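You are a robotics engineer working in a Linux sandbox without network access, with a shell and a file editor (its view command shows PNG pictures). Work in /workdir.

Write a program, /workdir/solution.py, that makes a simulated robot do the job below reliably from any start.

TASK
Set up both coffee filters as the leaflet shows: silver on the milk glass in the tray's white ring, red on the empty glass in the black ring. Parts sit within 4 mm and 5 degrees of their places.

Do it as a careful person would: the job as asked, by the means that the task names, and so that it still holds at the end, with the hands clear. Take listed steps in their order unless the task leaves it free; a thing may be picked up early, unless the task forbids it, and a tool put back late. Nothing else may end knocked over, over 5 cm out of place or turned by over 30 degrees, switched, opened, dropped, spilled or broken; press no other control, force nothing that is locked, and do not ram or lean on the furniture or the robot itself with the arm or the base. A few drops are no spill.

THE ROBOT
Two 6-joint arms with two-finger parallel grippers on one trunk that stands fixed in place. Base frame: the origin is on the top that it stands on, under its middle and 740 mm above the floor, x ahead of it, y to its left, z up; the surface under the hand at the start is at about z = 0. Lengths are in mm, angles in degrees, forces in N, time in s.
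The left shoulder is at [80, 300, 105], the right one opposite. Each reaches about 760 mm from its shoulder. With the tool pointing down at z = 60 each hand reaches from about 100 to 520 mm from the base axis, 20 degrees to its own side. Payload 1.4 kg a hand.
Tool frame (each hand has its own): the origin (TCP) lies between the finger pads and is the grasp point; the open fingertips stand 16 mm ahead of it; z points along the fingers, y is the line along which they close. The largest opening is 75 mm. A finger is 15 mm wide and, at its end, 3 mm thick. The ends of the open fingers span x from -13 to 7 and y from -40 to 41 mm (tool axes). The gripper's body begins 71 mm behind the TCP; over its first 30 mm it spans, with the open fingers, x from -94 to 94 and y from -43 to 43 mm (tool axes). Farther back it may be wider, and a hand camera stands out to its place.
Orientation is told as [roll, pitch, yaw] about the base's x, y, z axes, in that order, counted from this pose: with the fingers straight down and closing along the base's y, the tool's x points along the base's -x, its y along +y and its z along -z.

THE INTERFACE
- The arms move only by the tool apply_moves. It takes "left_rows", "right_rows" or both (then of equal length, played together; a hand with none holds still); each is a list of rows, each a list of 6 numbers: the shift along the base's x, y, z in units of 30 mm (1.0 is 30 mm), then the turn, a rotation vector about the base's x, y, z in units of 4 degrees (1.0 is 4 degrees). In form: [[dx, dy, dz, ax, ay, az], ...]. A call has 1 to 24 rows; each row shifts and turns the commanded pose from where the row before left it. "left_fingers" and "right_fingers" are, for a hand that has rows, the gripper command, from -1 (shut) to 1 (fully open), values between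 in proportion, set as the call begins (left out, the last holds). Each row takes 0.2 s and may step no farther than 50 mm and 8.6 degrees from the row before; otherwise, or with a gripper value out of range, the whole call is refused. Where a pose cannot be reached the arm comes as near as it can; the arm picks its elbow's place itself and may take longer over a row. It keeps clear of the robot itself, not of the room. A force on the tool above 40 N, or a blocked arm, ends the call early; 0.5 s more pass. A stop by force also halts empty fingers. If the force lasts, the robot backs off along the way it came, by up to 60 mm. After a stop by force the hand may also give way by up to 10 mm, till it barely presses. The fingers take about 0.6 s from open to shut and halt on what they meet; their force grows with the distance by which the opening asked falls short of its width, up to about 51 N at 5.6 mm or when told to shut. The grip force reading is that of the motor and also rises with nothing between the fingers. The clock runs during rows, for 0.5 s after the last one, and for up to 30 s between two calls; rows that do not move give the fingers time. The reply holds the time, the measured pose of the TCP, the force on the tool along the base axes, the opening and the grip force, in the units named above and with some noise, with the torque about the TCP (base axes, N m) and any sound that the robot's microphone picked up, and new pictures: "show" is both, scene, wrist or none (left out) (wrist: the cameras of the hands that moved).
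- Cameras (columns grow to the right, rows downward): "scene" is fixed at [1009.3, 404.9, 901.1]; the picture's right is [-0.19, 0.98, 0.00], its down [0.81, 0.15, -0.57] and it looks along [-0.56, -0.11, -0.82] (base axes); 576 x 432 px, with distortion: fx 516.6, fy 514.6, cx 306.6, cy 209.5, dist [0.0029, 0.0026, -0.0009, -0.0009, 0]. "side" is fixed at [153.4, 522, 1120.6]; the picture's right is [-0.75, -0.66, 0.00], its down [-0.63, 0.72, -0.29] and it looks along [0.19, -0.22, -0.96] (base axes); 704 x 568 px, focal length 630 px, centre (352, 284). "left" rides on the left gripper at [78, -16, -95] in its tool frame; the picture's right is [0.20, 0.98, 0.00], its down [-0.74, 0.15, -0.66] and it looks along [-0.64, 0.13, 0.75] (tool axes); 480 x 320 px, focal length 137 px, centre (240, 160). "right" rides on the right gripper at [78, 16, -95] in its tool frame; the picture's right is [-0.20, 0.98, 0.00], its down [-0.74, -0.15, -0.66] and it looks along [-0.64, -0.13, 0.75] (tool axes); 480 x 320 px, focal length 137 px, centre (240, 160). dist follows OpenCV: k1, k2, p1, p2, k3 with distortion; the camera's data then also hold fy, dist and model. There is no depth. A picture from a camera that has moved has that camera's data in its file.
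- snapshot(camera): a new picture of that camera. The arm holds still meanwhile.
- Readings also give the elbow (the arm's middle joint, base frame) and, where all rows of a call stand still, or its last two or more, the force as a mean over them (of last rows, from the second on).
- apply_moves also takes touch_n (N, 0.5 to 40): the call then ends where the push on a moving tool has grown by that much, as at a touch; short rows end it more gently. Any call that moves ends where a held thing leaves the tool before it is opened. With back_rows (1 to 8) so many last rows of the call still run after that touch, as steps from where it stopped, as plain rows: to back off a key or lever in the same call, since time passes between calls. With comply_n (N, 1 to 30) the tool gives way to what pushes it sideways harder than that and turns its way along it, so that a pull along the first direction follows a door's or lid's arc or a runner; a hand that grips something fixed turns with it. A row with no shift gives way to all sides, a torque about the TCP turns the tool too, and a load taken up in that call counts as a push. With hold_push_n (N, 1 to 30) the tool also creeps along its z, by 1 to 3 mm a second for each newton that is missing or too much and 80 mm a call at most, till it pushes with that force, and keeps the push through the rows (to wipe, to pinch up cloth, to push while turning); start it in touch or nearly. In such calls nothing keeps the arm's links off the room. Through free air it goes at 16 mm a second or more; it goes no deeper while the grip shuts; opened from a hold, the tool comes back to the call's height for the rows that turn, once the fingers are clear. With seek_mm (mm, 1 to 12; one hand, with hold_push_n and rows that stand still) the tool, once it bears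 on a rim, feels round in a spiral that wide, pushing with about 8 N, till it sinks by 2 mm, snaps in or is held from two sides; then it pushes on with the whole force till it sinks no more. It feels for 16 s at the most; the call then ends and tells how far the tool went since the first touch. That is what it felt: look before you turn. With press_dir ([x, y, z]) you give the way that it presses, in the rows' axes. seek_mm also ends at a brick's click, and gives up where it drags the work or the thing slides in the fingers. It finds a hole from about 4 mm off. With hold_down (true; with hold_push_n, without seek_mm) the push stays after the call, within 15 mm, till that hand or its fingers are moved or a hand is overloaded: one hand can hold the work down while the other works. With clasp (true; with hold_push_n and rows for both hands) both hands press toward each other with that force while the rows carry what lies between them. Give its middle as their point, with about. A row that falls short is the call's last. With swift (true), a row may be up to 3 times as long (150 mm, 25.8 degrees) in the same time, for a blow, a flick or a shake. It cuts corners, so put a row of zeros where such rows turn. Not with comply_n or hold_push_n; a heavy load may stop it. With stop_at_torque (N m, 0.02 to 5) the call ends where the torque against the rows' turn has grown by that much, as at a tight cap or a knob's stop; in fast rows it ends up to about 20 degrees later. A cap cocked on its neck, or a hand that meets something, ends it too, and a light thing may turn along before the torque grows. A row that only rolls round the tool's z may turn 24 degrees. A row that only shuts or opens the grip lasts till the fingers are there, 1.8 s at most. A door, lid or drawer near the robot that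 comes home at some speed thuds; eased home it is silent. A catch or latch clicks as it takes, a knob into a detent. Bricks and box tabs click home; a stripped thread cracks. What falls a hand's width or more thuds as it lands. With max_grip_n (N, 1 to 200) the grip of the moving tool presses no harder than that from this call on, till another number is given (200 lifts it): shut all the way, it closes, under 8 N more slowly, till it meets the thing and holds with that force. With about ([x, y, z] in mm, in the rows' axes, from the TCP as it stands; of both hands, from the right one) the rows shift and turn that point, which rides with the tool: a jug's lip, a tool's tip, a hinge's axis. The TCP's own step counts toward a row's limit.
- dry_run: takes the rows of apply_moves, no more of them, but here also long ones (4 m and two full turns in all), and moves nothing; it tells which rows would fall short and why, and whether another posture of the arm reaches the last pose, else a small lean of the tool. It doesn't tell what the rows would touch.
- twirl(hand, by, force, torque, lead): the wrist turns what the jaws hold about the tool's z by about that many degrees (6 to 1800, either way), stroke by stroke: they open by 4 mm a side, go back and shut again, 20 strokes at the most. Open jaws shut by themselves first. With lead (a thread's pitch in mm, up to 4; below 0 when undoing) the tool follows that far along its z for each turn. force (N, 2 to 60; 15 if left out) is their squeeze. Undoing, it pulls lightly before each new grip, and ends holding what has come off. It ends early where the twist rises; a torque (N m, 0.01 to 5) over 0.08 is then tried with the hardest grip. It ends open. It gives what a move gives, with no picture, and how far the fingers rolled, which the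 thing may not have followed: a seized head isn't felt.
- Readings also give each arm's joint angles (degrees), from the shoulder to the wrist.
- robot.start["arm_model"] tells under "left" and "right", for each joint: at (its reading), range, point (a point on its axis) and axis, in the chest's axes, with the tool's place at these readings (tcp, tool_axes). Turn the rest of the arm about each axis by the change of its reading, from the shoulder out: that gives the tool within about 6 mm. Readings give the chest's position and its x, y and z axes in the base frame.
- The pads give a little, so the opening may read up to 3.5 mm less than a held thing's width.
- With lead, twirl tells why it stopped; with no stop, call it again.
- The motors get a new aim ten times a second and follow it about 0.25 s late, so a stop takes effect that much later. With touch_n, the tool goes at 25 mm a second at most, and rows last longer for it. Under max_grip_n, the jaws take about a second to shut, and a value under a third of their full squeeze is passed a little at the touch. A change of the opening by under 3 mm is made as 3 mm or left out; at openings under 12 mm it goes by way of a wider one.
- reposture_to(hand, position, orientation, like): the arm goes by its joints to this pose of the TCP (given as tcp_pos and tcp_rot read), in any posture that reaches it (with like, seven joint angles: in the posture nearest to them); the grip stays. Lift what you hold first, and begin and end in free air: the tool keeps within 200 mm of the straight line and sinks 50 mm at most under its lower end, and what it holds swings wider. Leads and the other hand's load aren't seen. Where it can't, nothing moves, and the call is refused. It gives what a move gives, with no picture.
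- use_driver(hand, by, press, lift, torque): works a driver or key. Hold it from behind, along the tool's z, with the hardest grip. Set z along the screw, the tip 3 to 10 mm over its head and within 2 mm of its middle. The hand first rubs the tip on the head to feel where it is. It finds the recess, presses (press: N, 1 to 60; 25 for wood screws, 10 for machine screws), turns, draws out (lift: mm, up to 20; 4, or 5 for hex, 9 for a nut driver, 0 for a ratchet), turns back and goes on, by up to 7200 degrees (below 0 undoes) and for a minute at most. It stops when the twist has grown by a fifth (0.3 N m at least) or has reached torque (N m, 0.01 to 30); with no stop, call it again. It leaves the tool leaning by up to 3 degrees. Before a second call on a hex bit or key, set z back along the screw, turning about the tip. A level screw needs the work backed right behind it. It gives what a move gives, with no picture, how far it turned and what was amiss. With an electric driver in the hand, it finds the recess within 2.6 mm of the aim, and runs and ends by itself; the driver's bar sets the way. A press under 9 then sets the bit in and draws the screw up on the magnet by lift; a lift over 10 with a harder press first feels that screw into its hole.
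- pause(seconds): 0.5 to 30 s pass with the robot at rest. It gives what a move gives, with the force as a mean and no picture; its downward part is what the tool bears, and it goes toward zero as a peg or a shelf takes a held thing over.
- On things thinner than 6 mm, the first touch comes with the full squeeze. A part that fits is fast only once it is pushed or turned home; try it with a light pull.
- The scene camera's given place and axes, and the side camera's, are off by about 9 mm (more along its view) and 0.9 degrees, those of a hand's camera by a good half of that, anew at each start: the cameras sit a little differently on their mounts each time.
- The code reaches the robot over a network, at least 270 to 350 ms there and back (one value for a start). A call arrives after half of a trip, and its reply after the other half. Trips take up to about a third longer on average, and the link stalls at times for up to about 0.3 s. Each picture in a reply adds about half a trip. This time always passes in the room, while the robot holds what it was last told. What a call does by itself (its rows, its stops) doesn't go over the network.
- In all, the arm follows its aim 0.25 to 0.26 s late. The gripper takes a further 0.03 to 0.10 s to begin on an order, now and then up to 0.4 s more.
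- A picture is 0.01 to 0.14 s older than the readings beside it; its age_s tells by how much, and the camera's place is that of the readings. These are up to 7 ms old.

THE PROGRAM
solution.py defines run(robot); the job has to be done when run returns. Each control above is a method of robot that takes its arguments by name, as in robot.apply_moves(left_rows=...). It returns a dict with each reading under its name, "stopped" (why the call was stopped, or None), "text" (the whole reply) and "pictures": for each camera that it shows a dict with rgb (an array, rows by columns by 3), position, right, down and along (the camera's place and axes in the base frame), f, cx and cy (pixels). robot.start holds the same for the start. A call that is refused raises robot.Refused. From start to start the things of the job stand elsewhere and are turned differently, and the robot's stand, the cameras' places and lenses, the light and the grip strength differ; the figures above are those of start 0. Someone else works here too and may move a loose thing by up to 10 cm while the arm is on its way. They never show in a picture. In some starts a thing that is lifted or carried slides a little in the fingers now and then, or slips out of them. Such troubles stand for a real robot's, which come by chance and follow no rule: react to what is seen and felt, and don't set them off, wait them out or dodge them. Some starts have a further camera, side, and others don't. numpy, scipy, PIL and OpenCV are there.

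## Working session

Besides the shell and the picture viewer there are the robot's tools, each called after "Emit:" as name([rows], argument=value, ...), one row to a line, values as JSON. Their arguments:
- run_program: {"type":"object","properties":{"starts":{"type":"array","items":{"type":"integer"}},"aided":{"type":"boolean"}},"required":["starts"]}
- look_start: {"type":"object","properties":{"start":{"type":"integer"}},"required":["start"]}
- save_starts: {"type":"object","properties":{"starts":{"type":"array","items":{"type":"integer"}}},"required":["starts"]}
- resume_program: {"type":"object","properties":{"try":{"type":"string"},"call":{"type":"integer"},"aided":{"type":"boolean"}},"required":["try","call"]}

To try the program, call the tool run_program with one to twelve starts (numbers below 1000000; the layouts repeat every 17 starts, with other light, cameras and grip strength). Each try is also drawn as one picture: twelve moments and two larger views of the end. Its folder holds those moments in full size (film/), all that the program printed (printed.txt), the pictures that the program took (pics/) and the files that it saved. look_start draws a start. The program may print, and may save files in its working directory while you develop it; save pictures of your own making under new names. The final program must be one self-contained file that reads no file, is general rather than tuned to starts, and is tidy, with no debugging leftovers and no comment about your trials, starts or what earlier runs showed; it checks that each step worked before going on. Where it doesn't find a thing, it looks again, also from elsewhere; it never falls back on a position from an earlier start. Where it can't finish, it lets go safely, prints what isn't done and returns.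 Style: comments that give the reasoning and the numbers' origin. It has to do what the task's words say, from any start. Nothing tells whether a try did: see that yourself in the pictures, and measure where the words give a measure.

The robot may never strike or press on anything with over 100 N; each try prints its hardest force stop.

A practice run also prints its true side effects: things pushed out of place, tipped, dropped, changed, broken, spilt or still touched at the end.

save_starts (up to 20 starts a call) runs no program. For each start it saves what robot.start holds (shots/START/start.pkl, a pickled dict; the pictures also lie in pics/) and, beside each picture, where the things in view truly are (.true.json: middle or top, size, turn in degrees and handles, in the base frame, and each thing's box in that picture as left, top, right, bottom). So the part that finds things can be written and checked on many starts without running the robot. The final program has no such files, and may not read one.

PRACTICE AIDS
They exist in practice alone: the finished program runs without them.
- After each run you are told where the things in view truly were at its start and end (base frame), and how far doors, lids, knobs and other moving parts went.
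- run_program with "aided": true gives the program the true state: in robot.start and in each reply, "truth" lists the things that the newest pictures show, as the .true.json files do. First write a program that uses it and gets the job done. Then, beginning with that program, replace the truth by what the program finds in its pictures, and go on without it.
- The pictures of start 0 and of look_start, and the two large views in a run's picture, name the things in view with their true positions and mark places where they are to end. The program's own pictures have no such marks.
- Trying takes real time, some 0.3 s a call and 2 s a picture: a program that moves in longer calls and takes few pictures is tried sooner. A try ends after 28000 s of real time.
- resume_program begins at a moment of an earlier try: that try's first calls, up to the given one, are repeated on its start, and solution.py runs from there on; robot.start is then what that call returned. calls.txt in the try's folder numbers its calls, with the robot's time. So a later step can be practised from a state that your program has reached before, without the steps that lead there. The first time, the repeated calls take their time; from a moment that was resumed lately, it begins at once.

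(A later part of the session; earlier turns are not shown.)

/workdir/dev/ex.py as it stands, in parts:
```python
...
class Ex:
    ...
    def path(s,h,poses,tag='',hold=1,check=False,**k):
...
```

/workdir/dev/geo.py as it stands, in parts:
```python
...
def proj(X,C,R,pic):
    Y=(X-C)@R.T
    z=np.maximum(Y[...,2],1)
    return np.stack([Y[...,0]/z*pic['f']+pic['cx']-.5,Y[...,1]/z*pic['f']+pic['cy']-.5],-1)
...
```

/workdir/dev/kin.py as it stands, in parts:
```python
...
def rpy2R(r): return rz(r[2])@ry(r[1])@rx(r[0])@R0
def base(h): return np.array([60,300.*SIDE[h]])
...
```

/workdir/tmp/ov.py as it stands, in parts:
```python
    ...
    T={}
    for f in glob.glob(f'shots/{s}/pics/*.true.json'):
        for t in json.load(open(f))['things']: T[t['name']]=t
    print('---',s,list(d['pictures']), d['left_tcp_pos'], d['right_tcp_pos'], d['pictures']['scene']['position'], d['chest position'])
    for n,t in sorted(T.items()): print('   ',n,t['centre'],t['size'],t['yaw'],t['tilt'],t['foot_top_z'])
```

```bash
cd /workdir; cat dev/ex.py; cat dev/e4.py; cat dev/geo.py
```

```text
import pickle,numpy as np
from kin import *
OUT=open('out.txt','a')
class Ex:
    def __init__(s,robot):
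        s.r=robot; s.last=robot.start; s.log=[('start',{},robot.start)]
        s.cmd={h:s.pose(h) for h in SIDE}
        s.truth={t['name']:t for t in robot.start.get('truth',[])}
    def pose(s,h): return np.array(s.last[h+'_tcp_pos']),rpy2R(s.last[h+'_tcp_rot'])
    def call(s,name,tag='',**k):
        r=getattr(s.r,name)(**k)
        if name!='dry_run':
            s.last={**s.last,**r}
            for t in r.get('truth',[]) or []: s.truth[t['name']]=t
        s.log.append((tag or name,dict(k,cmd={h:(c[0].copy(),c[1].copy()) for h,c in s.cmd.items()}),r))
        return r
    def path(s,h,poses,tag='',hold=1,check=False,**k):
        rows=[];p0,Rc=s.cmd[h]
        for p,R in poses:
            rows.append([float(x) for x in np.r_[(p-p0)/30,Rot.from_matrix(R@Rc.T).as_rotvec(degrees=True)/4]]); p0,Rc=p,R
        if check:
            st=max(1,int(np.ceil(len(poses)/20))); big=[];a,b=s.cmd[h]
            for p,R in poses[::-1][::st][::-1]:
                big.append([float(x) for x in np.r_[(p-a)/30,Rot.from_matrix(R@b.T).as_rotvec(degrees=True)/4]]); a,b=p,R
            r=s.r.dry_run(**{h+'_rows':big})
            if 'would fall short' in r['text']: print('dry',tag,p0.round(),r['text'][:150],file=OUT); return None
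        rows+=[[0.]*6]*hold
        s.cmd[h]=(p0,Rc)
        while rows:
            kk=dict(k)
            if len(rows)>24: kk.pop('show',None)
            r=s.call('apply_moves',tag,**{h+'_rows':rows[:24]},**kk); rows=rows[24:]
            for key in r:
                if 'reach' in key or 'short' in key: print('!!',key,r[key])
            if r['stopped']: print('STOP',r['stopped']); break
        q,Rq=s.pose(h)
        print(tag,h,'cmd',p0.round(1),'err',(q-p0).round(1),Rot.from_matrix(Rq@Rc.T).as_rotvec(degrees=True).round(1),'F',r[h+'_contact_force'],'w',r[h+'_width'],r[h+'_finger_force'],'t',r['time_s'],file=OUT,flush=True)
        if r['stopped'] or 'out of reach' in r['text']: s.cmd[h]=(q,Rq)
        return r
    def lin(s,h,p,R,tag='',step=30,rstep=6,**k):
        p=np.array(p,float); p0,Rc=s.cmd[h]
        rv=Rot.from_matrix(R@Rc.T).as_rotvec(degrees=True)
        n=int(max(1,np.ceil(np.linalg.norm(p-p0)/step),np.ceil(np.linalg.norm(rv)/rstep)))
        return s.path(h,[(p0+(p-p0)*t,Rot.from_rotvec(rv*t,degrees=True).as_matrix()@Rc) for t in np.arange(1,n+1)/n],tag,**k)
    def jnt(s,h,qs,tag='',step=35,rstep=7,**k):
        q0=ik(h,*s.cmd[h]); poses=[]
        for q in qs:
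            n=1
            while True:
                P=[fk(h,q0+(q-q0)*t) for t in np.arange(n+1)/n]
                if all(np.linalg.norm(a[0]-b[0])<step and np.degrees(Rot.from_matrix(a[1]@b[1].T).magnitude())<rstep for a,b in zip(P,P[1:])): break
                n+=1
            poses+=P[1:]; q0=q
        return s.path(h,poses,tag,**k)
    def high(s,h,p,R,z=190):
        """joint pose above p, tilted enough"""
        d=p[:2]-base(h); az=np.degrees(np.arctan2(d[1],d[0])); r=np.linalg.norm(d)
        t0=np.degrees(np.arccos(-R[2,2]))
        for rr in (r,r-30,r-60,r-100):
            for t in np.arange(t0,80,3):
                q=ik(h,np.r_[base(h)+d/r*rr,z],toolR(az,t))
                if ok(q): return q
    def over(s,h,p,R,tag='',**k):
        q=ik(h,p,R)
        if not ok(q): print('skip',tag,q); return None
        return s.jnt(h,[s.high(h,*s.cmd[h]),s.high(h,np.array(p),R),q],tag,**k)
    def save(s,name='log.pkl'): pickle.dump(s.log,open(name,'wb'))
import numpy as np
from kin import *; from ex import Ex; from coll0 import *
def run(robot):
    e=Ex(robot)
    try:
        # left hand shows itself, right hand looks
        e.over('left',np.array([290,60,190.]),toolR(-45,25),'show',check=True)
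        e.over('right',np.array([200,-110,200.]),toolR(55,45),'look',check=True,show='wrist')
        for p,R in (([270,30,170.],toolR(-30,15)),([270,20,150.],toolR(-30,5,40)),([270,20,150.],toolR(-30,5,-60))):
            e.jnt('left',[ik('left',p,R)],'show',check=True)
            for w in(1,-.7):
                e.path('left',[e.cmd['left']],'w',hold=3,left_fingers=w,show='wrist');e.call('snapshot',camera='right')
        e.over('right',np.array([330,-300,150.]),toolR(0,5),'away',check=True)
        for h in SIDE:
            e.over(h,np.r_[base(h)+[250,120*SIDE[h]],150],toolR(25*SIDE[h],0),'fing',check=True)
            for w in(1,.5,0,-.5,-.8,1):
                e.path(h,[e.cmd[h]],'fw',hold=4,show='wrist',**{h+'_fingers':w})
    finally:
        e.save()
import numpy as np, cv2, pickle
from scipy.ndimage import map_coordinates
from kin import *
G0=dict(g_top=29,g_in=26.5,g_bot=24.5,g_h=82,g_b0=72,g_b1=77,g_br=28.8,m_r=23,m_z=28,
 s_r=42,s_z0=5,s_z1=6.5,s_co=29.5,s_cz=9,s_h=18,s_ci=27,s_fz=9,s_sk=25,
 c_r=25.5,c_h=52,c_ro=26,c_ri=23.7,c_bz=36,c_fz=15,
 t_r=23,t_z=2,t_s=3,t_k=6,t_k0=25,t_h=38,
 l_r=28.5,l_z0=4,l_z1=5,l_k=7,l_k0=13,l_h=31,l_sk=23,
 r_o=28.5,r_i=25,r_z0=6,r_z1=14,r_d=55)
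def shapes(g):
    g=type('G',(),g)
    S={}
    S['glass']=dict(solid=None,circles=[(g.g_top,g.g_h),(g.g_in,g.g_h),(g.g_br,g.g_b0,'near'),(g.g_br+.25,g.g_b1,'near'),(g.g_bot,0,'near')],sides=[(g.g_bot,0,g.g_top,g.g_h)])
    S['milk']=dict(S['glass'],circles=S['glass']['circles']+[(g.m_r,g.m_z)])
    S['saucer']=dict(solid=[(0,0),(g.s_sk,0),(g.s_sk,g.s_z0),(g.s_r,g.s_z0),(g.s_r,g.s_z1),(g.s_co,g.s_cz),(g.s_co,g.s_h),(g.s_ci,g.s_h),(g.s_ci,g.s_fz),(0,g.s_fz)],
        circles=[(g.s_r,g.s_z0,'near'),(g.s_r,g.s_z1,'far'),(g.s_co,g.s_cz),(g.s_co,g.s_h),(g.s_ci,g.s_h),(g.s_ci,g.s_fz)],sides=[(g.s_co,g.s_cz,g.s_co,g.s_h)])
    S['chamber']=dict(solid=[(0,0),(g.c_r,0),(g.c_r,g.c_h),(g.c_ri,g.c_h),(g.c_ri,g.c_fz),(0,g.c_fz)],
        circles=[(g.c_r,0),(g.c_ro,g.c_h,'far'),(g.c_ri,g.c_h),(g.c_ri,g.c_fz)],sides=[(g.c_r,0,g.c_r,g.c_h)])
    S['tamper']=dict(solid=[(0,0),(g.t_r,0),(g.t_r,g.t_z),(g.t_s,g.t_z),(g.t_s,g.t_k0),(g.t_k,g.t_k0),(g.t_k,g.t_h),(0,g.t_h)],
        circles=[(g.t_r,0,'near'),(g.t_r,g.t_z,'far'),(g.t_k-.5,g.t_h,'far')],sides=[(g.t_s,g.t_z,g.t_s,g.t_k0),(g.t_k,g.t_k0,g.t_k,g.t_h)])
    S['lid']=dict(solid=[(0,0),(g.l_sk,0),(g.l_sk,g.l_z0),(g.l_r,g.l_z0),(g.l_r,g.l_z1),(g.l_k,g.l_k0),(g.l_k,g.l_h),(0,g.l_h)],
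        circles=[(g.l_r,g.l_z0,'near'),(g.l_r,g.l_z1,'far'),(g.l_k-1,g.l_k0,'near'),(g.l_k-1,g.l_h,'far')],sides=[(g.l_k,g.l_k0,g.l_k,g.l_h)])
    S['ring']=dict(solid=[(g.r_i,g.r_z0),(g.r_o,g.r_z0),(g.r_o,g.r_z1),(g.r_i,g.r_z1)],
        circles=[(g.r_o,g.r_z0),(g.r_o,g.r_z1),(g.r_i,g.r_z1),(g.r_i,g.r_z0)],sides=[])
    return S
def kind(n):
    if n=='milk glass': return 'milk'
    return n.split()[-1]
def occ(solid):
    m=np.zeros((400,240),np.uint8)
    cv2.fillPoly(m,[np.round(np.array(solid)*4*16).astype(np.int32)],1,shift=4)
    m=cv2.erode(np.hstack([m[:,::-1],m]),np.ones((3,3),np.uint8),borderValue=0)[:,240:]
    return m
def blocked(m,P,C,n=110,L=110):
    d=C-P; d/=np.linalg.norm(d,axis=1)[:,None]
    X=P[:,None]+d[:,None]*np.linspace(1,L,n)[None,:,None]
    r=np.hypot(X[...,0],X[...,1])*4; z=X[...,2]*4
    ins=(r<239)&(z>=0)&(z<399)
    return (m[np.clip(z,0,399).astype(int),np.clip(r,0,239).astype(int)]*ins).any(1)
def outline(sh,C,n=48):
    """points in the object's frame, camera at C"""
    ph=np.arctan2(C[1],C[0]); rho=np.hypot(C[0],C[1]); P=[];T=[];K=[];I=[]
    for i,c in enumerate(sh['circles']):
        m=n if c[0]>15 else n//4
        a=(np.arange(m)+.5)/m*2*np.pi
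        P.append(np.c_[c[0]*np.cos(a+ph),c[0]*np.sin(a+ph),np.full(m,c[1])]);T.append(np.c_[-np.sin(a+ph),np.cos(a+ph),0*a])
        near=np.cos(a)*rho>c[0]
        K.append(np.ones(m,bool) if len(c)==2 else near if c[2]=='near' else ~near); I+=[i]*m
    for i,(r1,z1,r2,z2) in enumerate(sh['sides']):
        cs=(r1+(r2-r1)/(z2-z1)*(C[2]-z1))/rho
        m=max(3,int((z2-z1)/4)); t=(np.arange(m)+.5)/m
        for s in(1,-1):
            a=ph+s*np.arccos(np.clip(cs,-1,1)); r=r1+(r2-r1)*t
            P.append(np.c_[r*np.cos(a),r*np.sin(a),z1+(z2-z1)*t]);T.append(np.tile([(r2-r1)*np.cos(a),(r2-r1)*np.sin(a),z2-z1],(m,1))/(z2-z1));K.append(np.full(m,abs(cs)<1)); I+=[10+i]*m
    return np.vstack(P),np.vstack(T),np.concatenate(K),np.array(I)
def proj(X,C,R,pic):
    Y=(X-C)@R.T
    z=np.maximum(Y[...,2],1)
    return np.stack([Y[...,0]/z*pic['f']+pic['cx']-.5,Y[...,1]/z*pic['f']+pic['cy']-.5],-1)
def things(truth,g=G0):
    O={}
    for t in truth:
        n=t['name'];c=np.array(t['centre'][:2]+[0.])
        if n=='leaflet': continue
        if n=='coffee tray':
            u=rz(t['yaw'])[:,0]
            O['white ring']=c-u*g['r_d'];O['black ring']=c+u*g['r_d']
        else: O[n]=c
    return O
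def grip_mask(pics):
    a=np.array([p['rgb'].astype(float) for p in pics]).max(3)
    m=(np.percentile(a,70,axis=0)<95).astype(np.uint8); m[:125]=0
    m=cv2.morphologyEx(m,cv2.MORPH_CLOSE,np.ones((5,5),np.uint8)); m[255:]=1
    return cv2.dilate(m,np.ones((7,7),np.uint8))
def tensor(rgb,sig=0.8,eps=4):
    im=cv2.GaussianBlur(rgb.astype('f4'),(0,0),sig)
    gx=cv2.Sobel(im,cv2.CV_32F,1,0,scale=1/8);gy=cv2.Sobel(im,cv2.CV_32F,0,1,scale=1/8)
    xx=(gx*gx).sum(2);yy=(gy*gy).sum(2);xy=(gx*gy).sum(2);d=xx+yy+eps**2
    return (xx-yy)/d,2*xy/d
```

```bash
cd /workdir; cat dev/ba.py; cat dev/ba2.py; cat dev/coll0.py
```

```text
from geo import *
from scipy.optimize import least_squares
def joints(r,h): return ik(h,np.array(r[h+'_tcp_pos']),rpy2R(r[h+'_tcp_rot']))
def mount(r,h):
    p=r['pictures'][h];Rt=rpy2R(r[h+'_tcp_rot'])
    return Rt.T@(p['position']-r[h+'_tcp_pos']),np.array([p['right'],p['down'],p['along']])@Rt
def grav(h,q):
    p,R,P,A=fk(h,q,True)
    coms=[(1,(P[1]+P[2])/2,1.47),(2,(P[2]+P[3])/2,0.98),(3,P[3]+(P[4]-P[3])*.7,0.47),(4,P[4]+R[:,2]*20,0.4),(5,P[4]+R[:,2]*75,0.5)]
    return np.array([sum(np.cross(c-P[j],[0,0,-9.81e-3*m])@A[j] for k,c,m in coms if k>=j) for j in range(6)])
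def model_cam(h,q,x,mt):
    g=grav(h,q)
    p,R=fk(h,q+x[:6]+np.r_[0,x[12:15]*g[1:4],x[15]*g[4],0])
    return p+R@(mt[0]+x[6:9]),mt[1]@(R@Rot.from_rotvec(x[9:12],degrees=True).as_matrix()).T
SIG=np.r_[[3]*6,[4]*3,[.6]*3,.3,.3,1,1]
def edges(rgbf,u,n,w,mask=None):
    s=np.arange(-w-1,w+1.01,.25)
    X=u[:,None]+n[:,None]*s[None,:,None]
    v=np.stack([map_coordinates(rgbf[...,c],[X[...,1],X[...,0]],order=3,prefilter=False,mode='nearest') for c in range(3)],-1)
    g=np.linalg.norm(v[:,2:]-v[:,:-2],axis=2)*2; s=s[1:-1]
    pk=np.zeros_like(g,bool);pk[:,1:-1]=(g[:,1:-1]>g[:,:-2])&(g[:,1:-1]>=g[:,2:]);pk&=np.abs(s)<=w
    sc=pk*np.minimum(g,25)*np.exp(-.5*(s/(w*.6))**2)
    j=np.clip(sc.argmax(1),1,len(s)-2);i=np.arange(len(u))
    a,b,c=g[i,j-1],g[i,j],g[i,j+1]
    d=s[j]+.25*np.clip((a-c)/(2*np.minimum(a-2*b+c,-1e-6)),-1,1)
    good=(sc.max(1)>0)&(b>4)&(u[:,0]>3)&(u[:,0]<476)&(u[:,1]>3)&(u[:,1]<316)
    if mask is not None: good&=mask[np.clip(u[:,1],0,319).astype(int),np.clip(u[:,0],0,479).astype(int)]==0
    return d,good,b
from ba import *
from scipy.ndimage import spline_filter
class V: pass
def load_views(run,h,x,skip=()):
    L=pickle.load(open(f'runs/{run}/log.pkl','rb')); mt=mount(L[0][2],h)
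    W=[(i,r,r['pictures'][h]) for i,(tag,k,r) in enumerate(L) if h in r.get('pictures',{})]
    mask=grip_mask([v[2] for v in W]); out=[]
    T={}
    for i,r,p in W:
        T.update({t['name']:t for t in r['truth']})
        if i in skip: continue
        v=V();v.run=run;v.h=h;v.i=i;v.p=p;v.mask=mask;v.q=joints(r,h);v.mt=mt;v.truth=list(T.values());v.r=r
        v.C0,v.R0=model_cam(h,v.q,x,mt);v.C,v.R=v.C0,v.R0
        im=cv2.GaussianBlur(p['rgb'].astype('f4'),(0,0),.5)
        v.f=np.stack([spline_filter(im[...,c],output='f4') for c in range(3)],-1)
        out.append(v)
    return out
def measure(v,g,w,Dmax=420):
    S=shapes(g);M={k:occ(s['solid']) if s['solid'] else None for k,s in S.items()};O=things(v.truth,g);v.obs=[]
    for n,c in O.items():
        d=c+[0,0,15]-v.C;D=np.linalg.norm(d)
        if D>Dmax or d@v.R[2]<0.35*D: continue
        P,T,K,I=outline(S[kind(n)],v.C-c)
        if M[kind(n)] is not None: K&=~blocked(M[kind(n)],P,v.C-c)
        for n2,c2 in O.items():
            if n2!=n and np.linalg.norm(c2-v.C)<D:
                e=P+c-v.C;t=np.clip(((c2-v.C)[:2]@e[:,:2].T)/(e[:,:2]**2).sum(1),0,1);X=v.C+e*t[:,None]-c2
                hh={'glass':95,'milk':95,'chamber':60}.get(kind(n2),20)
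                K&=~((np.hypot(X[:,0],X[:,1])<33)&(X[:,2]<hh))
        K&=(P+c-v.C)@v.R[2]>15
        u=proj(P+c,v.C,v.R,v.p);t=proj(P+c+T*.1,v.C,v.R,v.p)-u;nn=np.c_[-t[:,1],t[:,0]]/np.linalg.norm(t,axis=1)[:,None].clip(1e-9)
        dd,good,b=edges(v.f,u,nn,w,v.mask);good&=K
        if good.sum()>8: v.obs.append((n,good,(u+nn*dd[:,None])[good],nn[good],I[good],D))
def resid(v,C,R,S,O):
    out=[np.zeros(0)]
    for n,good,m,nn,I,D in v.obs:
        P=outline(S[kind(n)],v.C-O[n])[0][good]+O[n]
        out.append(((proj(P,C,R,v.p)-m)*nn).sum(1))
    return np.concatenate(out)
def upd(v,x): return v.C+x[:3],v.R@Rot.from_rotvec(x[3:],degrees=True).as_matrix().T
def fit_view(v,g,ws=(5,3,2,1.5)):
    S=shapes(g);O=things(v.truth,g)
    for w in ws:
        measure(v,g,w)
        if not v.obs: return
        P=np.vstack([outline(S[kind(n)],v.C-O[n])[0][good]+O[n] for n,good,*_ in v.obs]);m=np.vstack([o[2] for o in v.obs]);nn=np.vstack([o[3] for o in v.obs])
        def res(x):
            C,R=upd(v,x)
            return np.r_[((proj(P,C,R,v.p)-m)*nn).sum(1),(C-v.C0)/6,Rot.from_matrix(R.T@v.R0).as_rotvec(degrees=True)/2]
        r=least_squares(res,np.zeros(6),loss='cauchy',f_scale=w/4)
        v.C,v.R=upd(v,r.x); v.med=np.median(np.abs(r.fun[:-6])); v.n=len(m)
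        v.cov=np.linalg.inv(r.jac.T@r.jac)
def fit_geo(VS,g,fixed,Ginit):
    keys=[k for k in g if k not in fixed]; H=np.zeros((len(keys),)*2);b=np.zeros(len(keys))
    base=(shapes(g),);SS=[]
    for k in keys:
        g2=dict(g);g2[k]+=.01;SS.append((shapes(g2),g2))
    for v in VS:
        if not v.obs or v.med>0.6: continue
        O=things(v.truth,g);r0=resid(v,v.C,v.R,base[0],O)
        Jg=np.array([(resid(v,v.C,v.R,S,things(v.truth,g2))-r0)/.01 for S,g2 in SS]).T
        Jc=np.array([(resid(v,*upd(v,e*.01),base[0],O)-r0)/.01 for e in np.eye(6)]).T
        Dw=np.concatenate([np.full(len(o[2]),1 if o[5]<200 else .15) for o in v.obs])
        w=Dw/(1+(r0/.4)**2)
        Hc=Jc.T@(Jc*w[:,None])+np.diag([1/36]*3+[1/4]*3);Hx=Jg.T@(Jc*w[:,None]);Ki=np.linalg.inv(Hc)
        H+=Jg.T@(Jg*w[:,None])-Hx@Ki@Hx.T;b+=Jg.T@(w*r0)-Hx@Ki@(Jc.T@(w*r0))
    H+=np.eye(len(keys))*.5;b+=.5*np.array([g[k]-Ginit[k] for k in keys])
    d=-np.linalg.solve(H,b)*1.3
    return {**g,**{k:g[k]+x for k,x in zip(keys,d)}}
def zoom(v,g,n,size=400,draw=True):
    S=shapes(g);O=things(v.truth,g);c=O[n];sh=S[kind(n)]
    P,T,K,I=outline(sh,v.C-c)
    if sh['solid']: K&=~blocked(occ(sh['solid']),P,v.C-c)
    u=proj(P[K]+c,v.C,v.R,v.p);lo=u.min(0);hi=u.max(0);mid=(lo+hi)/2;s=size/((hi-lo).max()*1.15)
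    A=np.array([[s,0,size/2-s*mid[0]],[0,s,size/2-s*mid[1]]])*[[1],[1]]
    im=cv2.warpAffine(v.p['rgb'][:,:,::-1],A,(size,size),flags=cv2.INTER_CUBIC)
    if draw:
        for a in u@A[:,:2].T+A[:,2]: cv2.circle(im,tuple(int(x*16) for x in a),16,(0,255,255),-1,cv2.LINE_AA,shift=4)
    return im[::-1,::-1]

def coarse(VS,g,w=30):
    S=shapes(g); M={k:occ(s['solid']) if s['solid'] else None for k,s in S.items()}; obs=[]
    for v in VS:
        A,B=tensor(v.p['rgb']);A=np.pad(A*(1-v.mask),100);B=np.pad(B*(1-v.mask),100);C,R,p=v.C0,v.R0,v.p
        for n,c in things(v.truth,g).items():
            d=c+[0,0,15]-C;D=np.linalg.norm(d)
            if D>400 or D<110 or d@R[2]<0.6*D or kind(n) in('glass','milk'): continue
            P,T,K,I=outline(S[kind(n)],C-c)
            K&=~blocked(M[kind(n)],P,C-c)
            P=P[K]+c;T=T[K];u=proj(P,C,R,p);t=proj(P+T*.1,C,R,p)-u
            if not((u[:,0]>0)&(u[:,0]<479)&(u[:,1]>0)&(u[:,1]<319)).all(): continue
            al=np.arctan2(t[:,0],-t[:,1])
            sc=sum(A[y-w:y+w+1,x-w:x+w+1]*np.cos(2*a)+B[y-w:y+w+1,x-w:x+w+1]*np.sin(2*a) for (x,y),a in zip(np.round(u).astype(int)+100,al))/len(u)
            sc=cv2.GaussianBlur(sc,(0,0),1.)
            y,x=np.unravel_index(sc.argmax(),sc.shape);X=P.mean(0)
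            if sc.max()>.4: obs.append((v,X,proj(X,C,R,p)+[x-w,y-w]))
    return obs
def global_from_coarse(obs,x0):
    def res(x):
        cams={id(o[0]):o[0] for o in obs};cams={k:model_cam(v.h,v.q,x,v.mt) for k,v in cams.items()}
        return np.r_[np.concatenate([(proj(o[1],*cams[id(o[0])],o[0].p)-o[2])/1.5 for o in obs]),x/SIG*2]
    r=least_squares(res,x0,loss='soft_l1',f_scale=2);r=least_squares(res,r.x,loss='cauchy',f_scale=2)
    return r.x,np.median(np.abs(r.fun[:-16]))*1.5
def setx(VS,x):
    for v in VS: v.C0,v.R0=model_cam(v.h,v.q,x,v.mt);v.C,v.R=v.C0,v.R0
def view_points(v,g,C,Dmax=450):
    S=shapes(g);M={k:occ(s['solid']) if s['solid'] else None for k,s in S.items()};PP=[];TT=[]
    for n,c in things(v.truth,g).items():
        d=c+[0,0,15]-C;D=np.linalg.norm(d)
        if D>Dmax or d@v.R[2]<0.4*D: continue
        P,T,K,I=outline(S[kind(n)],C-c,int(np.clip(6000/D,12,48)//4*4))
        if M[kind(n)] is not None: K&=~blocked(M[kind(n)],P,C-c)
        PP.append(P[K]+c);TT.append(T[K])
    return (np.vstack(PP),np.vstack(TT)) if PP else (None,None)
def multistart(v,g,x,rng):
    P,T=view_points(v,g,v.C0)
    if P is None: return
    u=proj(P,v.C0,v.R0,v.p);t=proj(P+T*.1,v.C0,v.R0,v.p)-u;al=np.arctan2(t[:,0],-t[:,1])
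    best=np.zeros(6)
    for sig,sp,n in((1.5,1,500),(1.2,.4,300),(.9,.15,200)):
        A,B=tensor(v.p['rgb'],sig);A*=1-v.mask;B*=1-v.mask
        p,R,PJ,AJ=fk(v.h,v.q+x[:6],True)
        dq=best+rng.normal(size=(n,6))*np.array([.5,.5,.5,.8,1.8,1.8])*sp;dq[0]=best
        X=P-np.einsum('kj,jnd->knd',np.radians(dq),np.cross(AJ[:,None],P[None]-PJ[:,None]))
        u=proj(X,v.C0,v.R0,v.p).astype('f4')
        sc=(cv2.remap(A,u[...,0],u[...,1],1)*np.cos(2*al)+cv2.remap(B,u[...,0],u[...,1],1)*np.sin(2*al)).sum(1)
        best=dq[sc.argmax()]
    x2=x.copy();x2[:6]+=best;v.C,v.R=model_cam(v.h,v.q,x2,v.mt)
import numpy as np
from kin import *
def grip_pts(h,w=75):
    P=[]
    for s in(1,-1):
        for t in np.linspace(0,1,6):
            tip=np.array([-3,s*(w/2+1.5),16])
            for b in([7,s*w/2,-58],[7,s*(w/2+30),-58],[-60,s*(w/2+50),-58],[-60,s*w/2,-58]):
                P.append(tip+(np.array(b)-tip)*t)
    for x in(-94,-50,-5):
        for y in np.linspace(-60,60,5):
            for z in(-60,-100): P.append([x,y,z])
    c=CAM[h]
    for d in np.vstack([np.eye(3),-np.eye(3)]): P.append(c+16*d)
    for t in np.linspace(0,1,5): P.append(c+(np.array([-20,0,-130])-c)*t)
    return np.array(P,float)
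def clearance(P,truth,skip=()):
    d=P[:,2].min()
    for n,t in truth.items():
        if n in skip: continue
        c=np.array(t['centre']);sz=t['size'];top=t['foot_top_z'][1]
        if n in('leaflet','coffee tray'):
            Q=(P-[c[0],c[1],0])@rz(t['yaw'])
            e=np.linalg.norm(np.maximum(np.c_[np.abs(Q[:,0])-sz[0]/2,np.abs(Q[:,1])-sz[1]/2,Q[:,2]-top],0),axis=1)
        else:
            e=np.hypot(np.maximum(np.linalg.norm(P[:,:2]-c[:2],axis=1)-sz[0]/2,0),np.maximum(P[:,2]-top,0))
        d=min(d,e.min())
    return d
```

```bash
cd /workdir; ls runs/005_start6 runs/005_start6/pics | head -80; cat runs/005_start6/out.txt; cat runs/005_start6/calls.txt | cut -c1-150
```

```text
runs/005_start6:
calls.txt
film
film.png
log.pkl
out.txt
pics
printed.txt
solution.py

runs/005_start6/pics:
000_left.json
000_left.png
000_right.json
000_right.png
000_scene.json
000_scene.png
000_side.json
000_side.png
004_right.json
004_right.png
008_left.json
008_left.png
009_right.json
009_right.png
010_left.json
010_left.png
012_right.json
012_right.png
015_left.json
015_left.png
017_right.json
017_right.png
018_left.json
018_left.png
019_right.json
019_right.png
023_left.json
023_left.png
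024_right.json
024_right.png
025_left.json
025_left.png
026_right.json
026_right.png
032_left.json
032_left.png
033_left.json
033_left.png
034_left.json
034_left.png
036_left.json
036_left.png
037_left.json
037_left.png
038_left.json
038_left.png
042_right.json
042_right.png
044_right.json
044_right.png
045_right.json
045_right.png
046_right.json
046_right.png
048_right.json
048_right.png
049_right.json
049_right.png
show left cmd [290.  60. 190.] err [ 0.6 -0.5 -1.6] [ 0.5  0.9 -0.6] F [3.4, -2.5, 2.1] w 75.0 0.0 t 3.6
look right cmd [ 200. -110.  200.] err [-0.1 -4.7 -5.1] [-1.  1. -1.] F [0.9, -0.5, -0.4] w 75.0 0.0 t 7.5
show left cmd [270.  30. 170.] err [ 0.1  1.7 -0.1] [-0.7 -0.1 -0.9] F [-2.5, 3.2, -2.6] w 75.0 0.1 t 9.6
w left cmd [270.  30. 170.] err [-0.4  1.8  0.8] [-0.5  0.2 -0.1] F [-1.8, 2.8, -1.6] w 75.0 0.2 t 11.1
w left cmd [270.  30. 170.] err [-0.4  1.6  0.6] [-0.4  0.1 -0.1] F [-1.7, 3.6, -2.2] w 11.4 0.1 t 13.7
show left cmd [270.  20. 150.] err [-2.5  2.3  0.2] [ 0.2 -0.7 -1.3] F [-2.4, 3.6, -2.2] w 11.4 0.0 t 16.8
w left cmd [270.  20. 150.] err [-2.7  1.8  1.1] [ 0.2 -0.5 -0.6] F [-2.9, 3.7, -2.9] w 74.8 0.0 t 18.8
w left cmd [270.  20. 150.] err [-2.3  1.5  0.7] [ 0.3 -0.5 -0.6] F [-4.0, 2.5, -2.7] w 11.3 0.0 t 21.4
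show left cmd [270.  20. 150.] err [-1.   3.   0.9] [-0.4  0.   1.3] F [-1.5, 4.0, -2.7] w 11.3 0.1 t 26.3
w left cmd [270.  20. 150.] err [-0.7  3.1  1.1] [-0.4 -0.1  0.7] F [-1.5, 1.7, -1.1] w 75.0 0.0 t 28.4
w left cmd [270.  20. 150.] err [-0.7  2.9  1.1] [-0.4 -0.1  0.7] F [-1.8, 3.2, -1.1] w 11.3 0.0 t 30.9
dry away [ 330. -300.  150.] right hand would fall short: row 6, 7, 8, 9 (row 6: the arm would meet the other arm; short by 22.0 mm and 6.0 degrees; another posture of the arm rea
fing left cmd [310. 420. 150.] err [-0.1  0.7  5.5] [ 0.9 -0.5  0.4] F [1.2, -0.4, 1.2] w 11.3 0.1 t 37.6
fw left cmd [310. 420. 150.] err [-0.1  0.4  5.4] [ 0.8 -0.4  0.3] F [-0.7, -0.4, 1.7] w 75.0 0.0 t 39.8
fw left cmd [310. 420. 150.] err [-0.2  0.5  5.2] [ 0.8 -0.4  0.3] F [-0.8, -0.8, 0.5] w 56.0 0.0 t 41.9
fw left cmd [310. 420. 150.] err [0.3 0.2 5.1] [ 0.8 -0.5  0.2] F [0.0, 0.2, 1.0] w 38.0 0.1 t 44.1
fw left cmd [310. 420. 150.] err [-0.1  0.6  4.8] [ 0.7 -0.4  0.2] F [-1.0, -1.2, 0.0] w 19.0 0.1 t 46.2
fw left cmd [310. 420. 150.] err [-0.2  0.7  4.7] [ 0.8 -0.4  0.3] F [-0.9, -1.1, 0.1] w 8.1 0.0 t 48.4
fw left cmd [310. 420. 150.] err [0.  0.7 4.5] [ 0.8 -0.4  0.3] F [0.4, 0.5, 0.1] w 74.6 0.1 t 50.8
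fing right cmd [ 310. -420.  150.] err [ 4.1 -2.3  6. ] [-1.3 -1.4 -0.6] F [0.8, -0.2, 1.8] w 75.0 0.1 t 55.4
fw right cmd [ 310. -420.  150.] err [ 4.  -2.3  5.9] [-1.3 -1.4 -0.6] F [0.1, -0.5, 1.2] w 75.0 0.0 t 57.2
fw right cmd [ 310. -420.  150.] err [ 3.9 -2.   5.7] [-1.2 -1.3 -0.5] F [0.3, 0.7, 2.0] w 56.0 0.0 t 59.4
fw right cmd [ 310. -420.  150.] err [ 3.7 -1.6  5.6] [-1.  -1.3 -0.4] F [-0.2, 0.4, 0.1] w 38.0 0.1 t 61.6
fw right cmd [ 310. -420.  150.] err [ 3.1 -1.4  5. ] [-1.  -1.2 -0.4] F [0.6, 0.0, 1.1] w 19.0 0.1 t 63.8
fw right cmd [ 310. -420.  150.] err [ 2.9 -1.4  4.8] [-1.  -1.1 -0.4] F [1.2, -0.5, 1.1] w 8.1 0.0 t 65.7
fw right cmd [ 310. -420.  150.] err [ 2.7 -1.5  4.7] [-0.9 -1.  -0.3] F [0.3, 1.3, 1.3] w 74.9 0.1 t 68.0
1 0.2 s dry_run
2 3.6 s apply_moves
3 3.9 s dry_run
4 7.5 s apply_moves
5 8.0 s dry_run
6 9.6 s apply_moves
7 11.1 s apply_moves
8 11.6 s snapshot
9 13.7 s apply_moves
10 14.2 s snapshot
11 14.6 s dry_run
12 16.8 s apply_moves
13 18.8 s apply_moves
14 19.2 s snapshot
15 21.4 s apply_moves
16 21.8 s snapshot
17 22.3 s dry_run
18 26.3 s apply_moves
19 28.4 s apply_moves
20 28.8 s snapshot
21 30.9 s apply_moves
22 31.4 s snapshot
23 31.8 s dry_run
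24 32.2 s dry_run
25 37.6 s apply_moves
26 39.8 s apply_moves
27 41.9 s apply_moves
28 44.1 s apply_moves
29 46.2 s apply_moves
30 48.4 s apply_moves
31 50.8 s apply_moves
32 51.2 s dry_run
33 55.4 s apply_moves
34 57.2 s apply_moves
35 59.4 s apply_moves
36 61.6 s apply_moves
37 63.8 s apply_moves
38 65.7 s apply_moves
39 68.0 s apply_moves
```

View /workdir/start0/pics/000_scene.png

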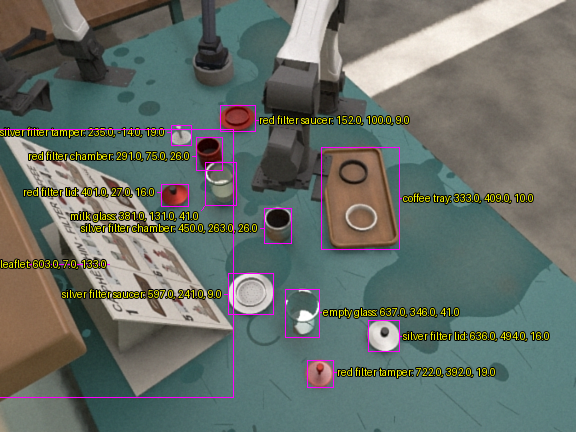

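View /workdir/start0/pics/000_side.png

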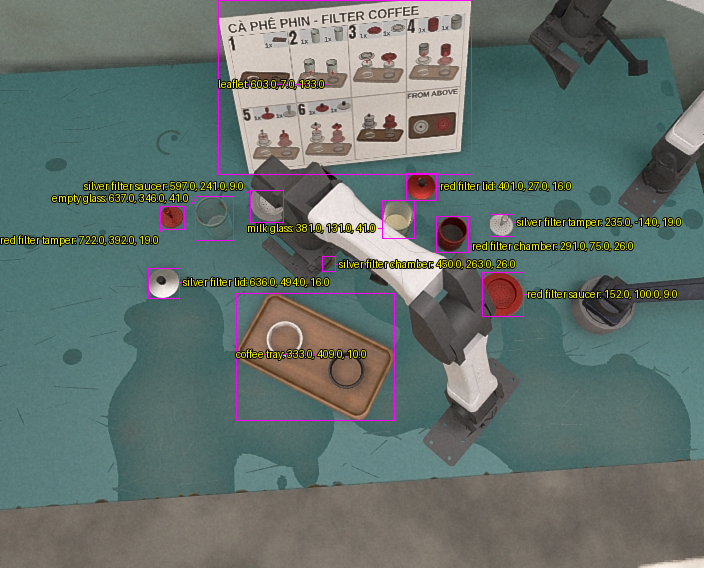

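```bash
cd /workdir; python3 - <<'E'
import cv2,numpy as np
fs=['004_right','009_right','012_right','017_right','019_right','024_right']
ims=[cv2.resize(cv2.imread(f'runs/005_start6/pics/{f}.png')[::-1,::-1],None,fx=1.5,fy=1.5,interpolation=cv2.INTER_CUBIC) for f in fs]
cv2.imwrite('tmp/m.png',np.vstack([np.hstack(ims[i:i+2]) for i in (0,2,4)]))
fs=['032_left','033_left','034_left','036_left','037_left','038_left']
ims=[cv2.resize(cv2.imread(f'runs/005_start6/pics/{f}.png'),None,fx=1.5,fy=1.5,interpolation=cv2.INTER_CUBIC) for f in fs]
cv2.imwrite('tmp/m1.png',np.vstack([np.hstack(ims[i:i+2]) for i in (0,2,4)]))
E
```

```text
(no output)
```

View /workdir/tmp/m.png

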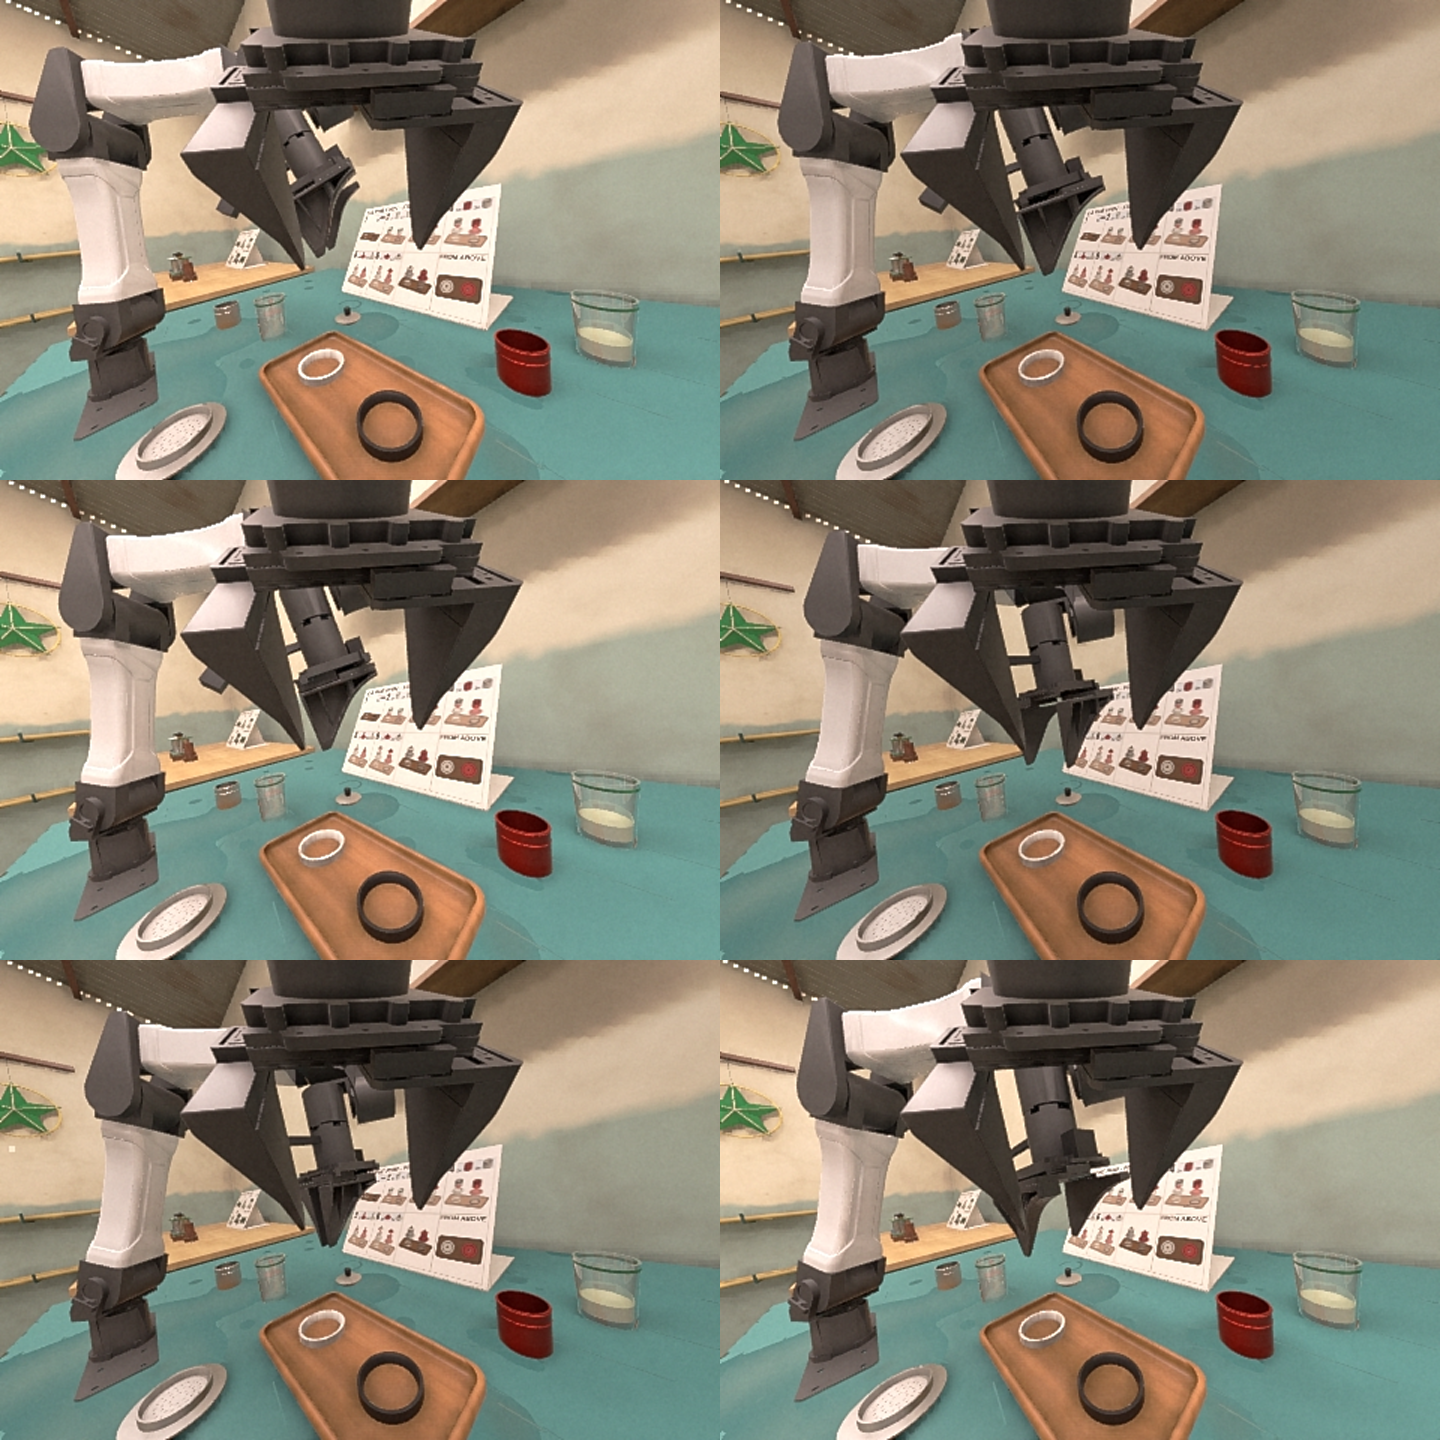

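View /workdir/tmp/m1.png

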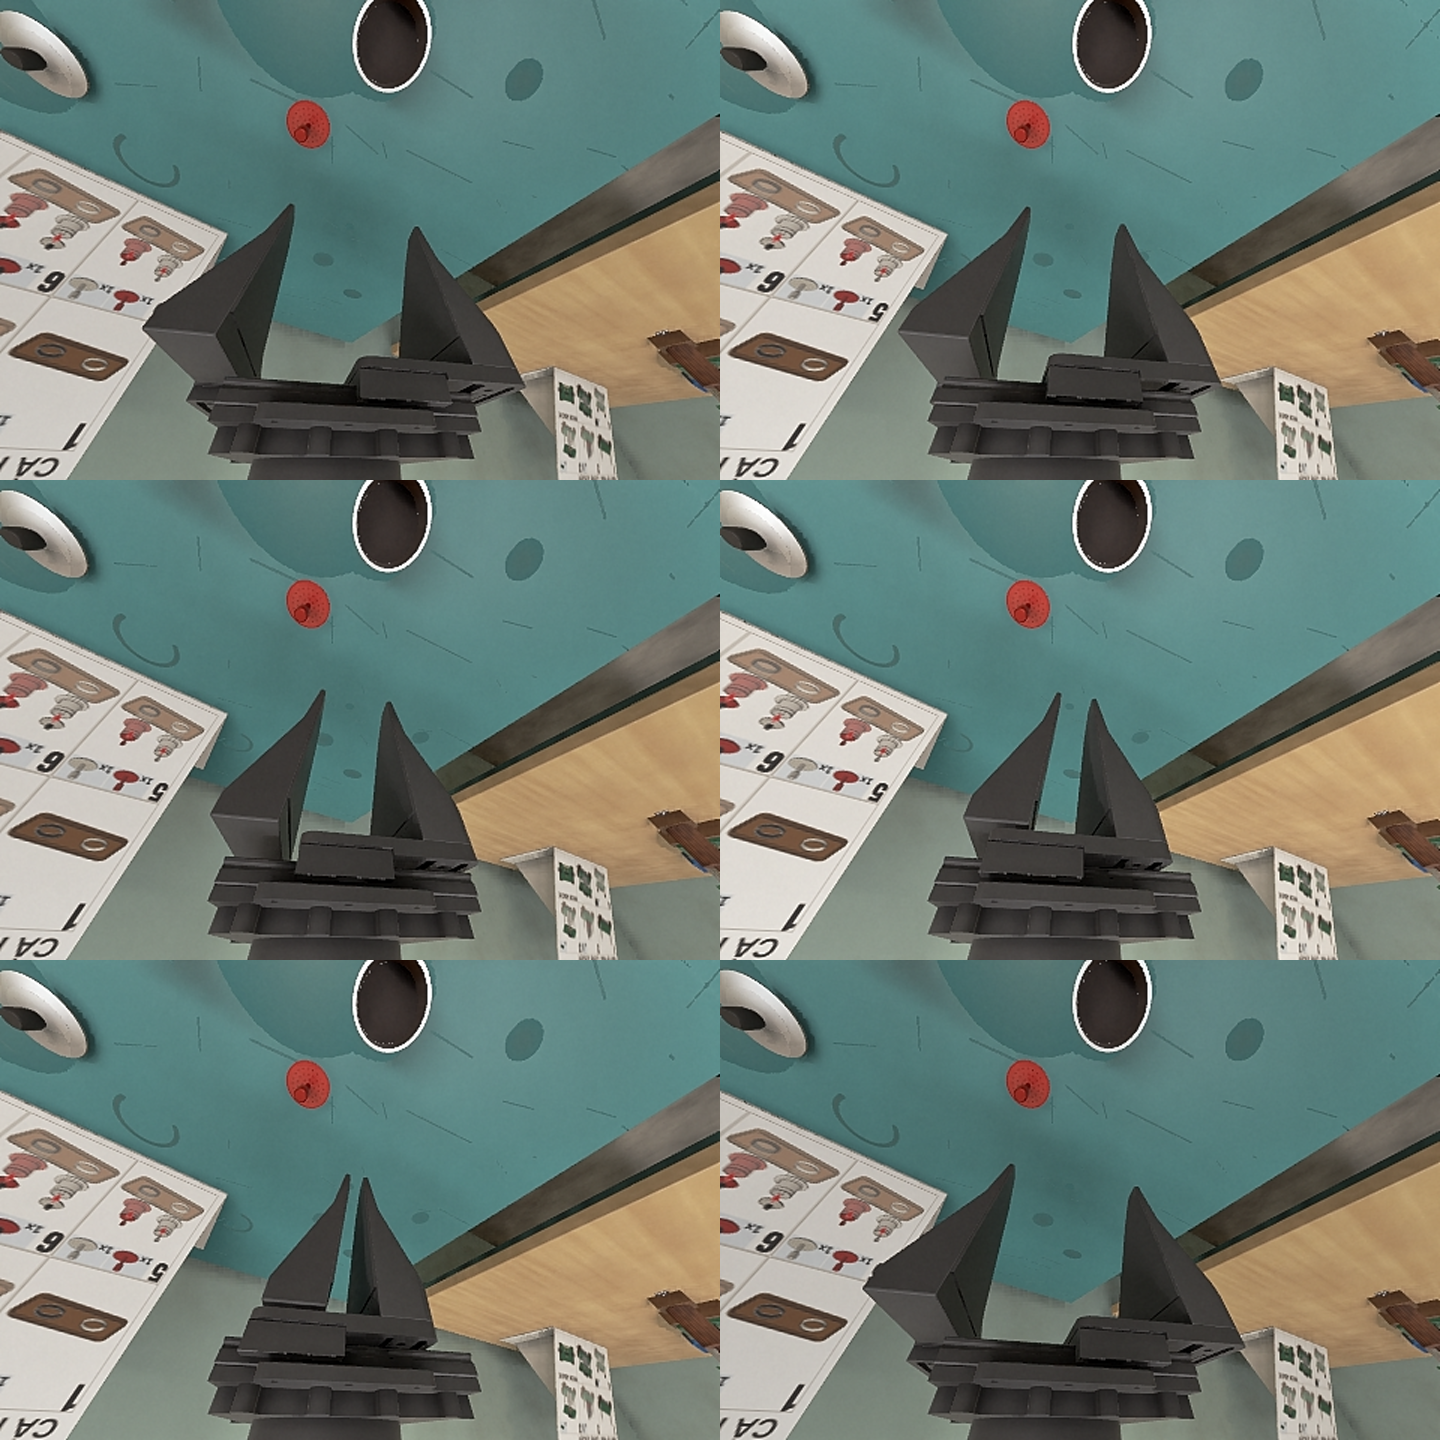

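```bash
cd /workdir; cat > tmp/a.py <<'E'
import sys; sys.path.insert(0,'dev')
from ba import *
L=pickle.load(open('runs/005_start6/log.pkl','rb'))
out=[]
last={}
for i,(tag,k,r) in enumerate(L):
    last.update({a:b for a,b in r.items() if a!='pictures'})
    if tag=='snapshot' and i in (8,10,16,22):
        p=r['pictures']['right'];C=np.array(p['position']);R=np.array([p['right'],p['down'],p['along']])
        P=np.array(last['left_tcp_pos']);Rt=rpy2R(last['left_tcp_rot'])
        c=Rt.T@(C-P);print(i,c.round(),last['left_width'])
        w=last['left_width']
        xs,zs=np.meshgrid(np.arange(-130,130,1/3.),np.arange(-200,50,1/3.))
        X=P+np.stack([xs,0*xs+np.sign(c[1])*w/2,zs],-1)@Rt.T
        u=proj(X,C,R,p).astype('f4')
        im=cv2.remap(p['rgb'][:,:,::-1],u[...,0],u[...,1],cv2.INTER_CUBIC)
        im=(255*(im/255.)**.6).astype(np.uint8)
        for a in range(-120,130,20):
            for b in range(-200,50,20): cv2.circle(im,((a+130)*3,(b+200)*3),3 if a==0 and b==0 else 1,(0,255,255),-1)
        out.append(im)
cv2.imwrite('tmp/m.png',np.vstack([np.hstack(out[:2]),np.hstack(out[2:])]))
import json,glob
im=np.full((1000,1500,3),255,np.uint8)
f=lambda c:(int(750-c[1]),int(900-c[0]))
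for s in range(17):
    T={}
    for fn in glob.glob(f'shots/{s}/pics/*.true.json'):
        j=json.load(open(fn)); j=j if isinstance(j,list) else j.get('things',j)
        for t in j:T[t['name']]=t
    for n,t in T.items():
        c=np.array(t['centre'])
        if n in('leaflet','coffee tray'):
            a,b=t['size'][:2];P=[c+rz(t['yaw'])@[i*a/2,j*b/2,0] for i,j in((1,1),(1,-1),(-1,-1),(-1,1))]
            cv2.polylines(im,[np.array([f(p) for p in P])],True,(150,150,150) if n=='leaflet' else (0,120,255))
            if n=='leaflet':print(s,c,t['size'],t['yaw'])
        else:
            cv2.putText(im,n.split()[-1][0]+str(s),f(c),0,.4,(0,0,200) if 'red' in n else (0,0,0));cv2.circle(im,f(c),2,(255,0,0),-1)
for h in SIDE:
    for r in(5,200,400,550,720):cv2.circle(im,f(base(h)),r,(0,180,0))
cv2.imwrite('tmp/m1.png',im)
E
python3 tmp/a.py
```

```text
10 [ 182. -201.  -63.] 74.8Traceback (most recent call last):
  File "/workdir/tmp/a.py", line 21, in <module>
    cv2.imwrite('tmp/m.png',np.vstack([np.hstack(out[:2]),np.hstack(out[2:])]))
                                                          ~~~~~~~~~^^^^^^^^^
    return _nx.concatenate(arrs, 1, dtype=dtype, casting=casting)
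           ~~~~~~~~~~~~~~~^^^^^^^^^^^^^^^^^^^^^^^^^^^^^^^^^^^^^^^
ValueError: need at least one array to concatenate
```

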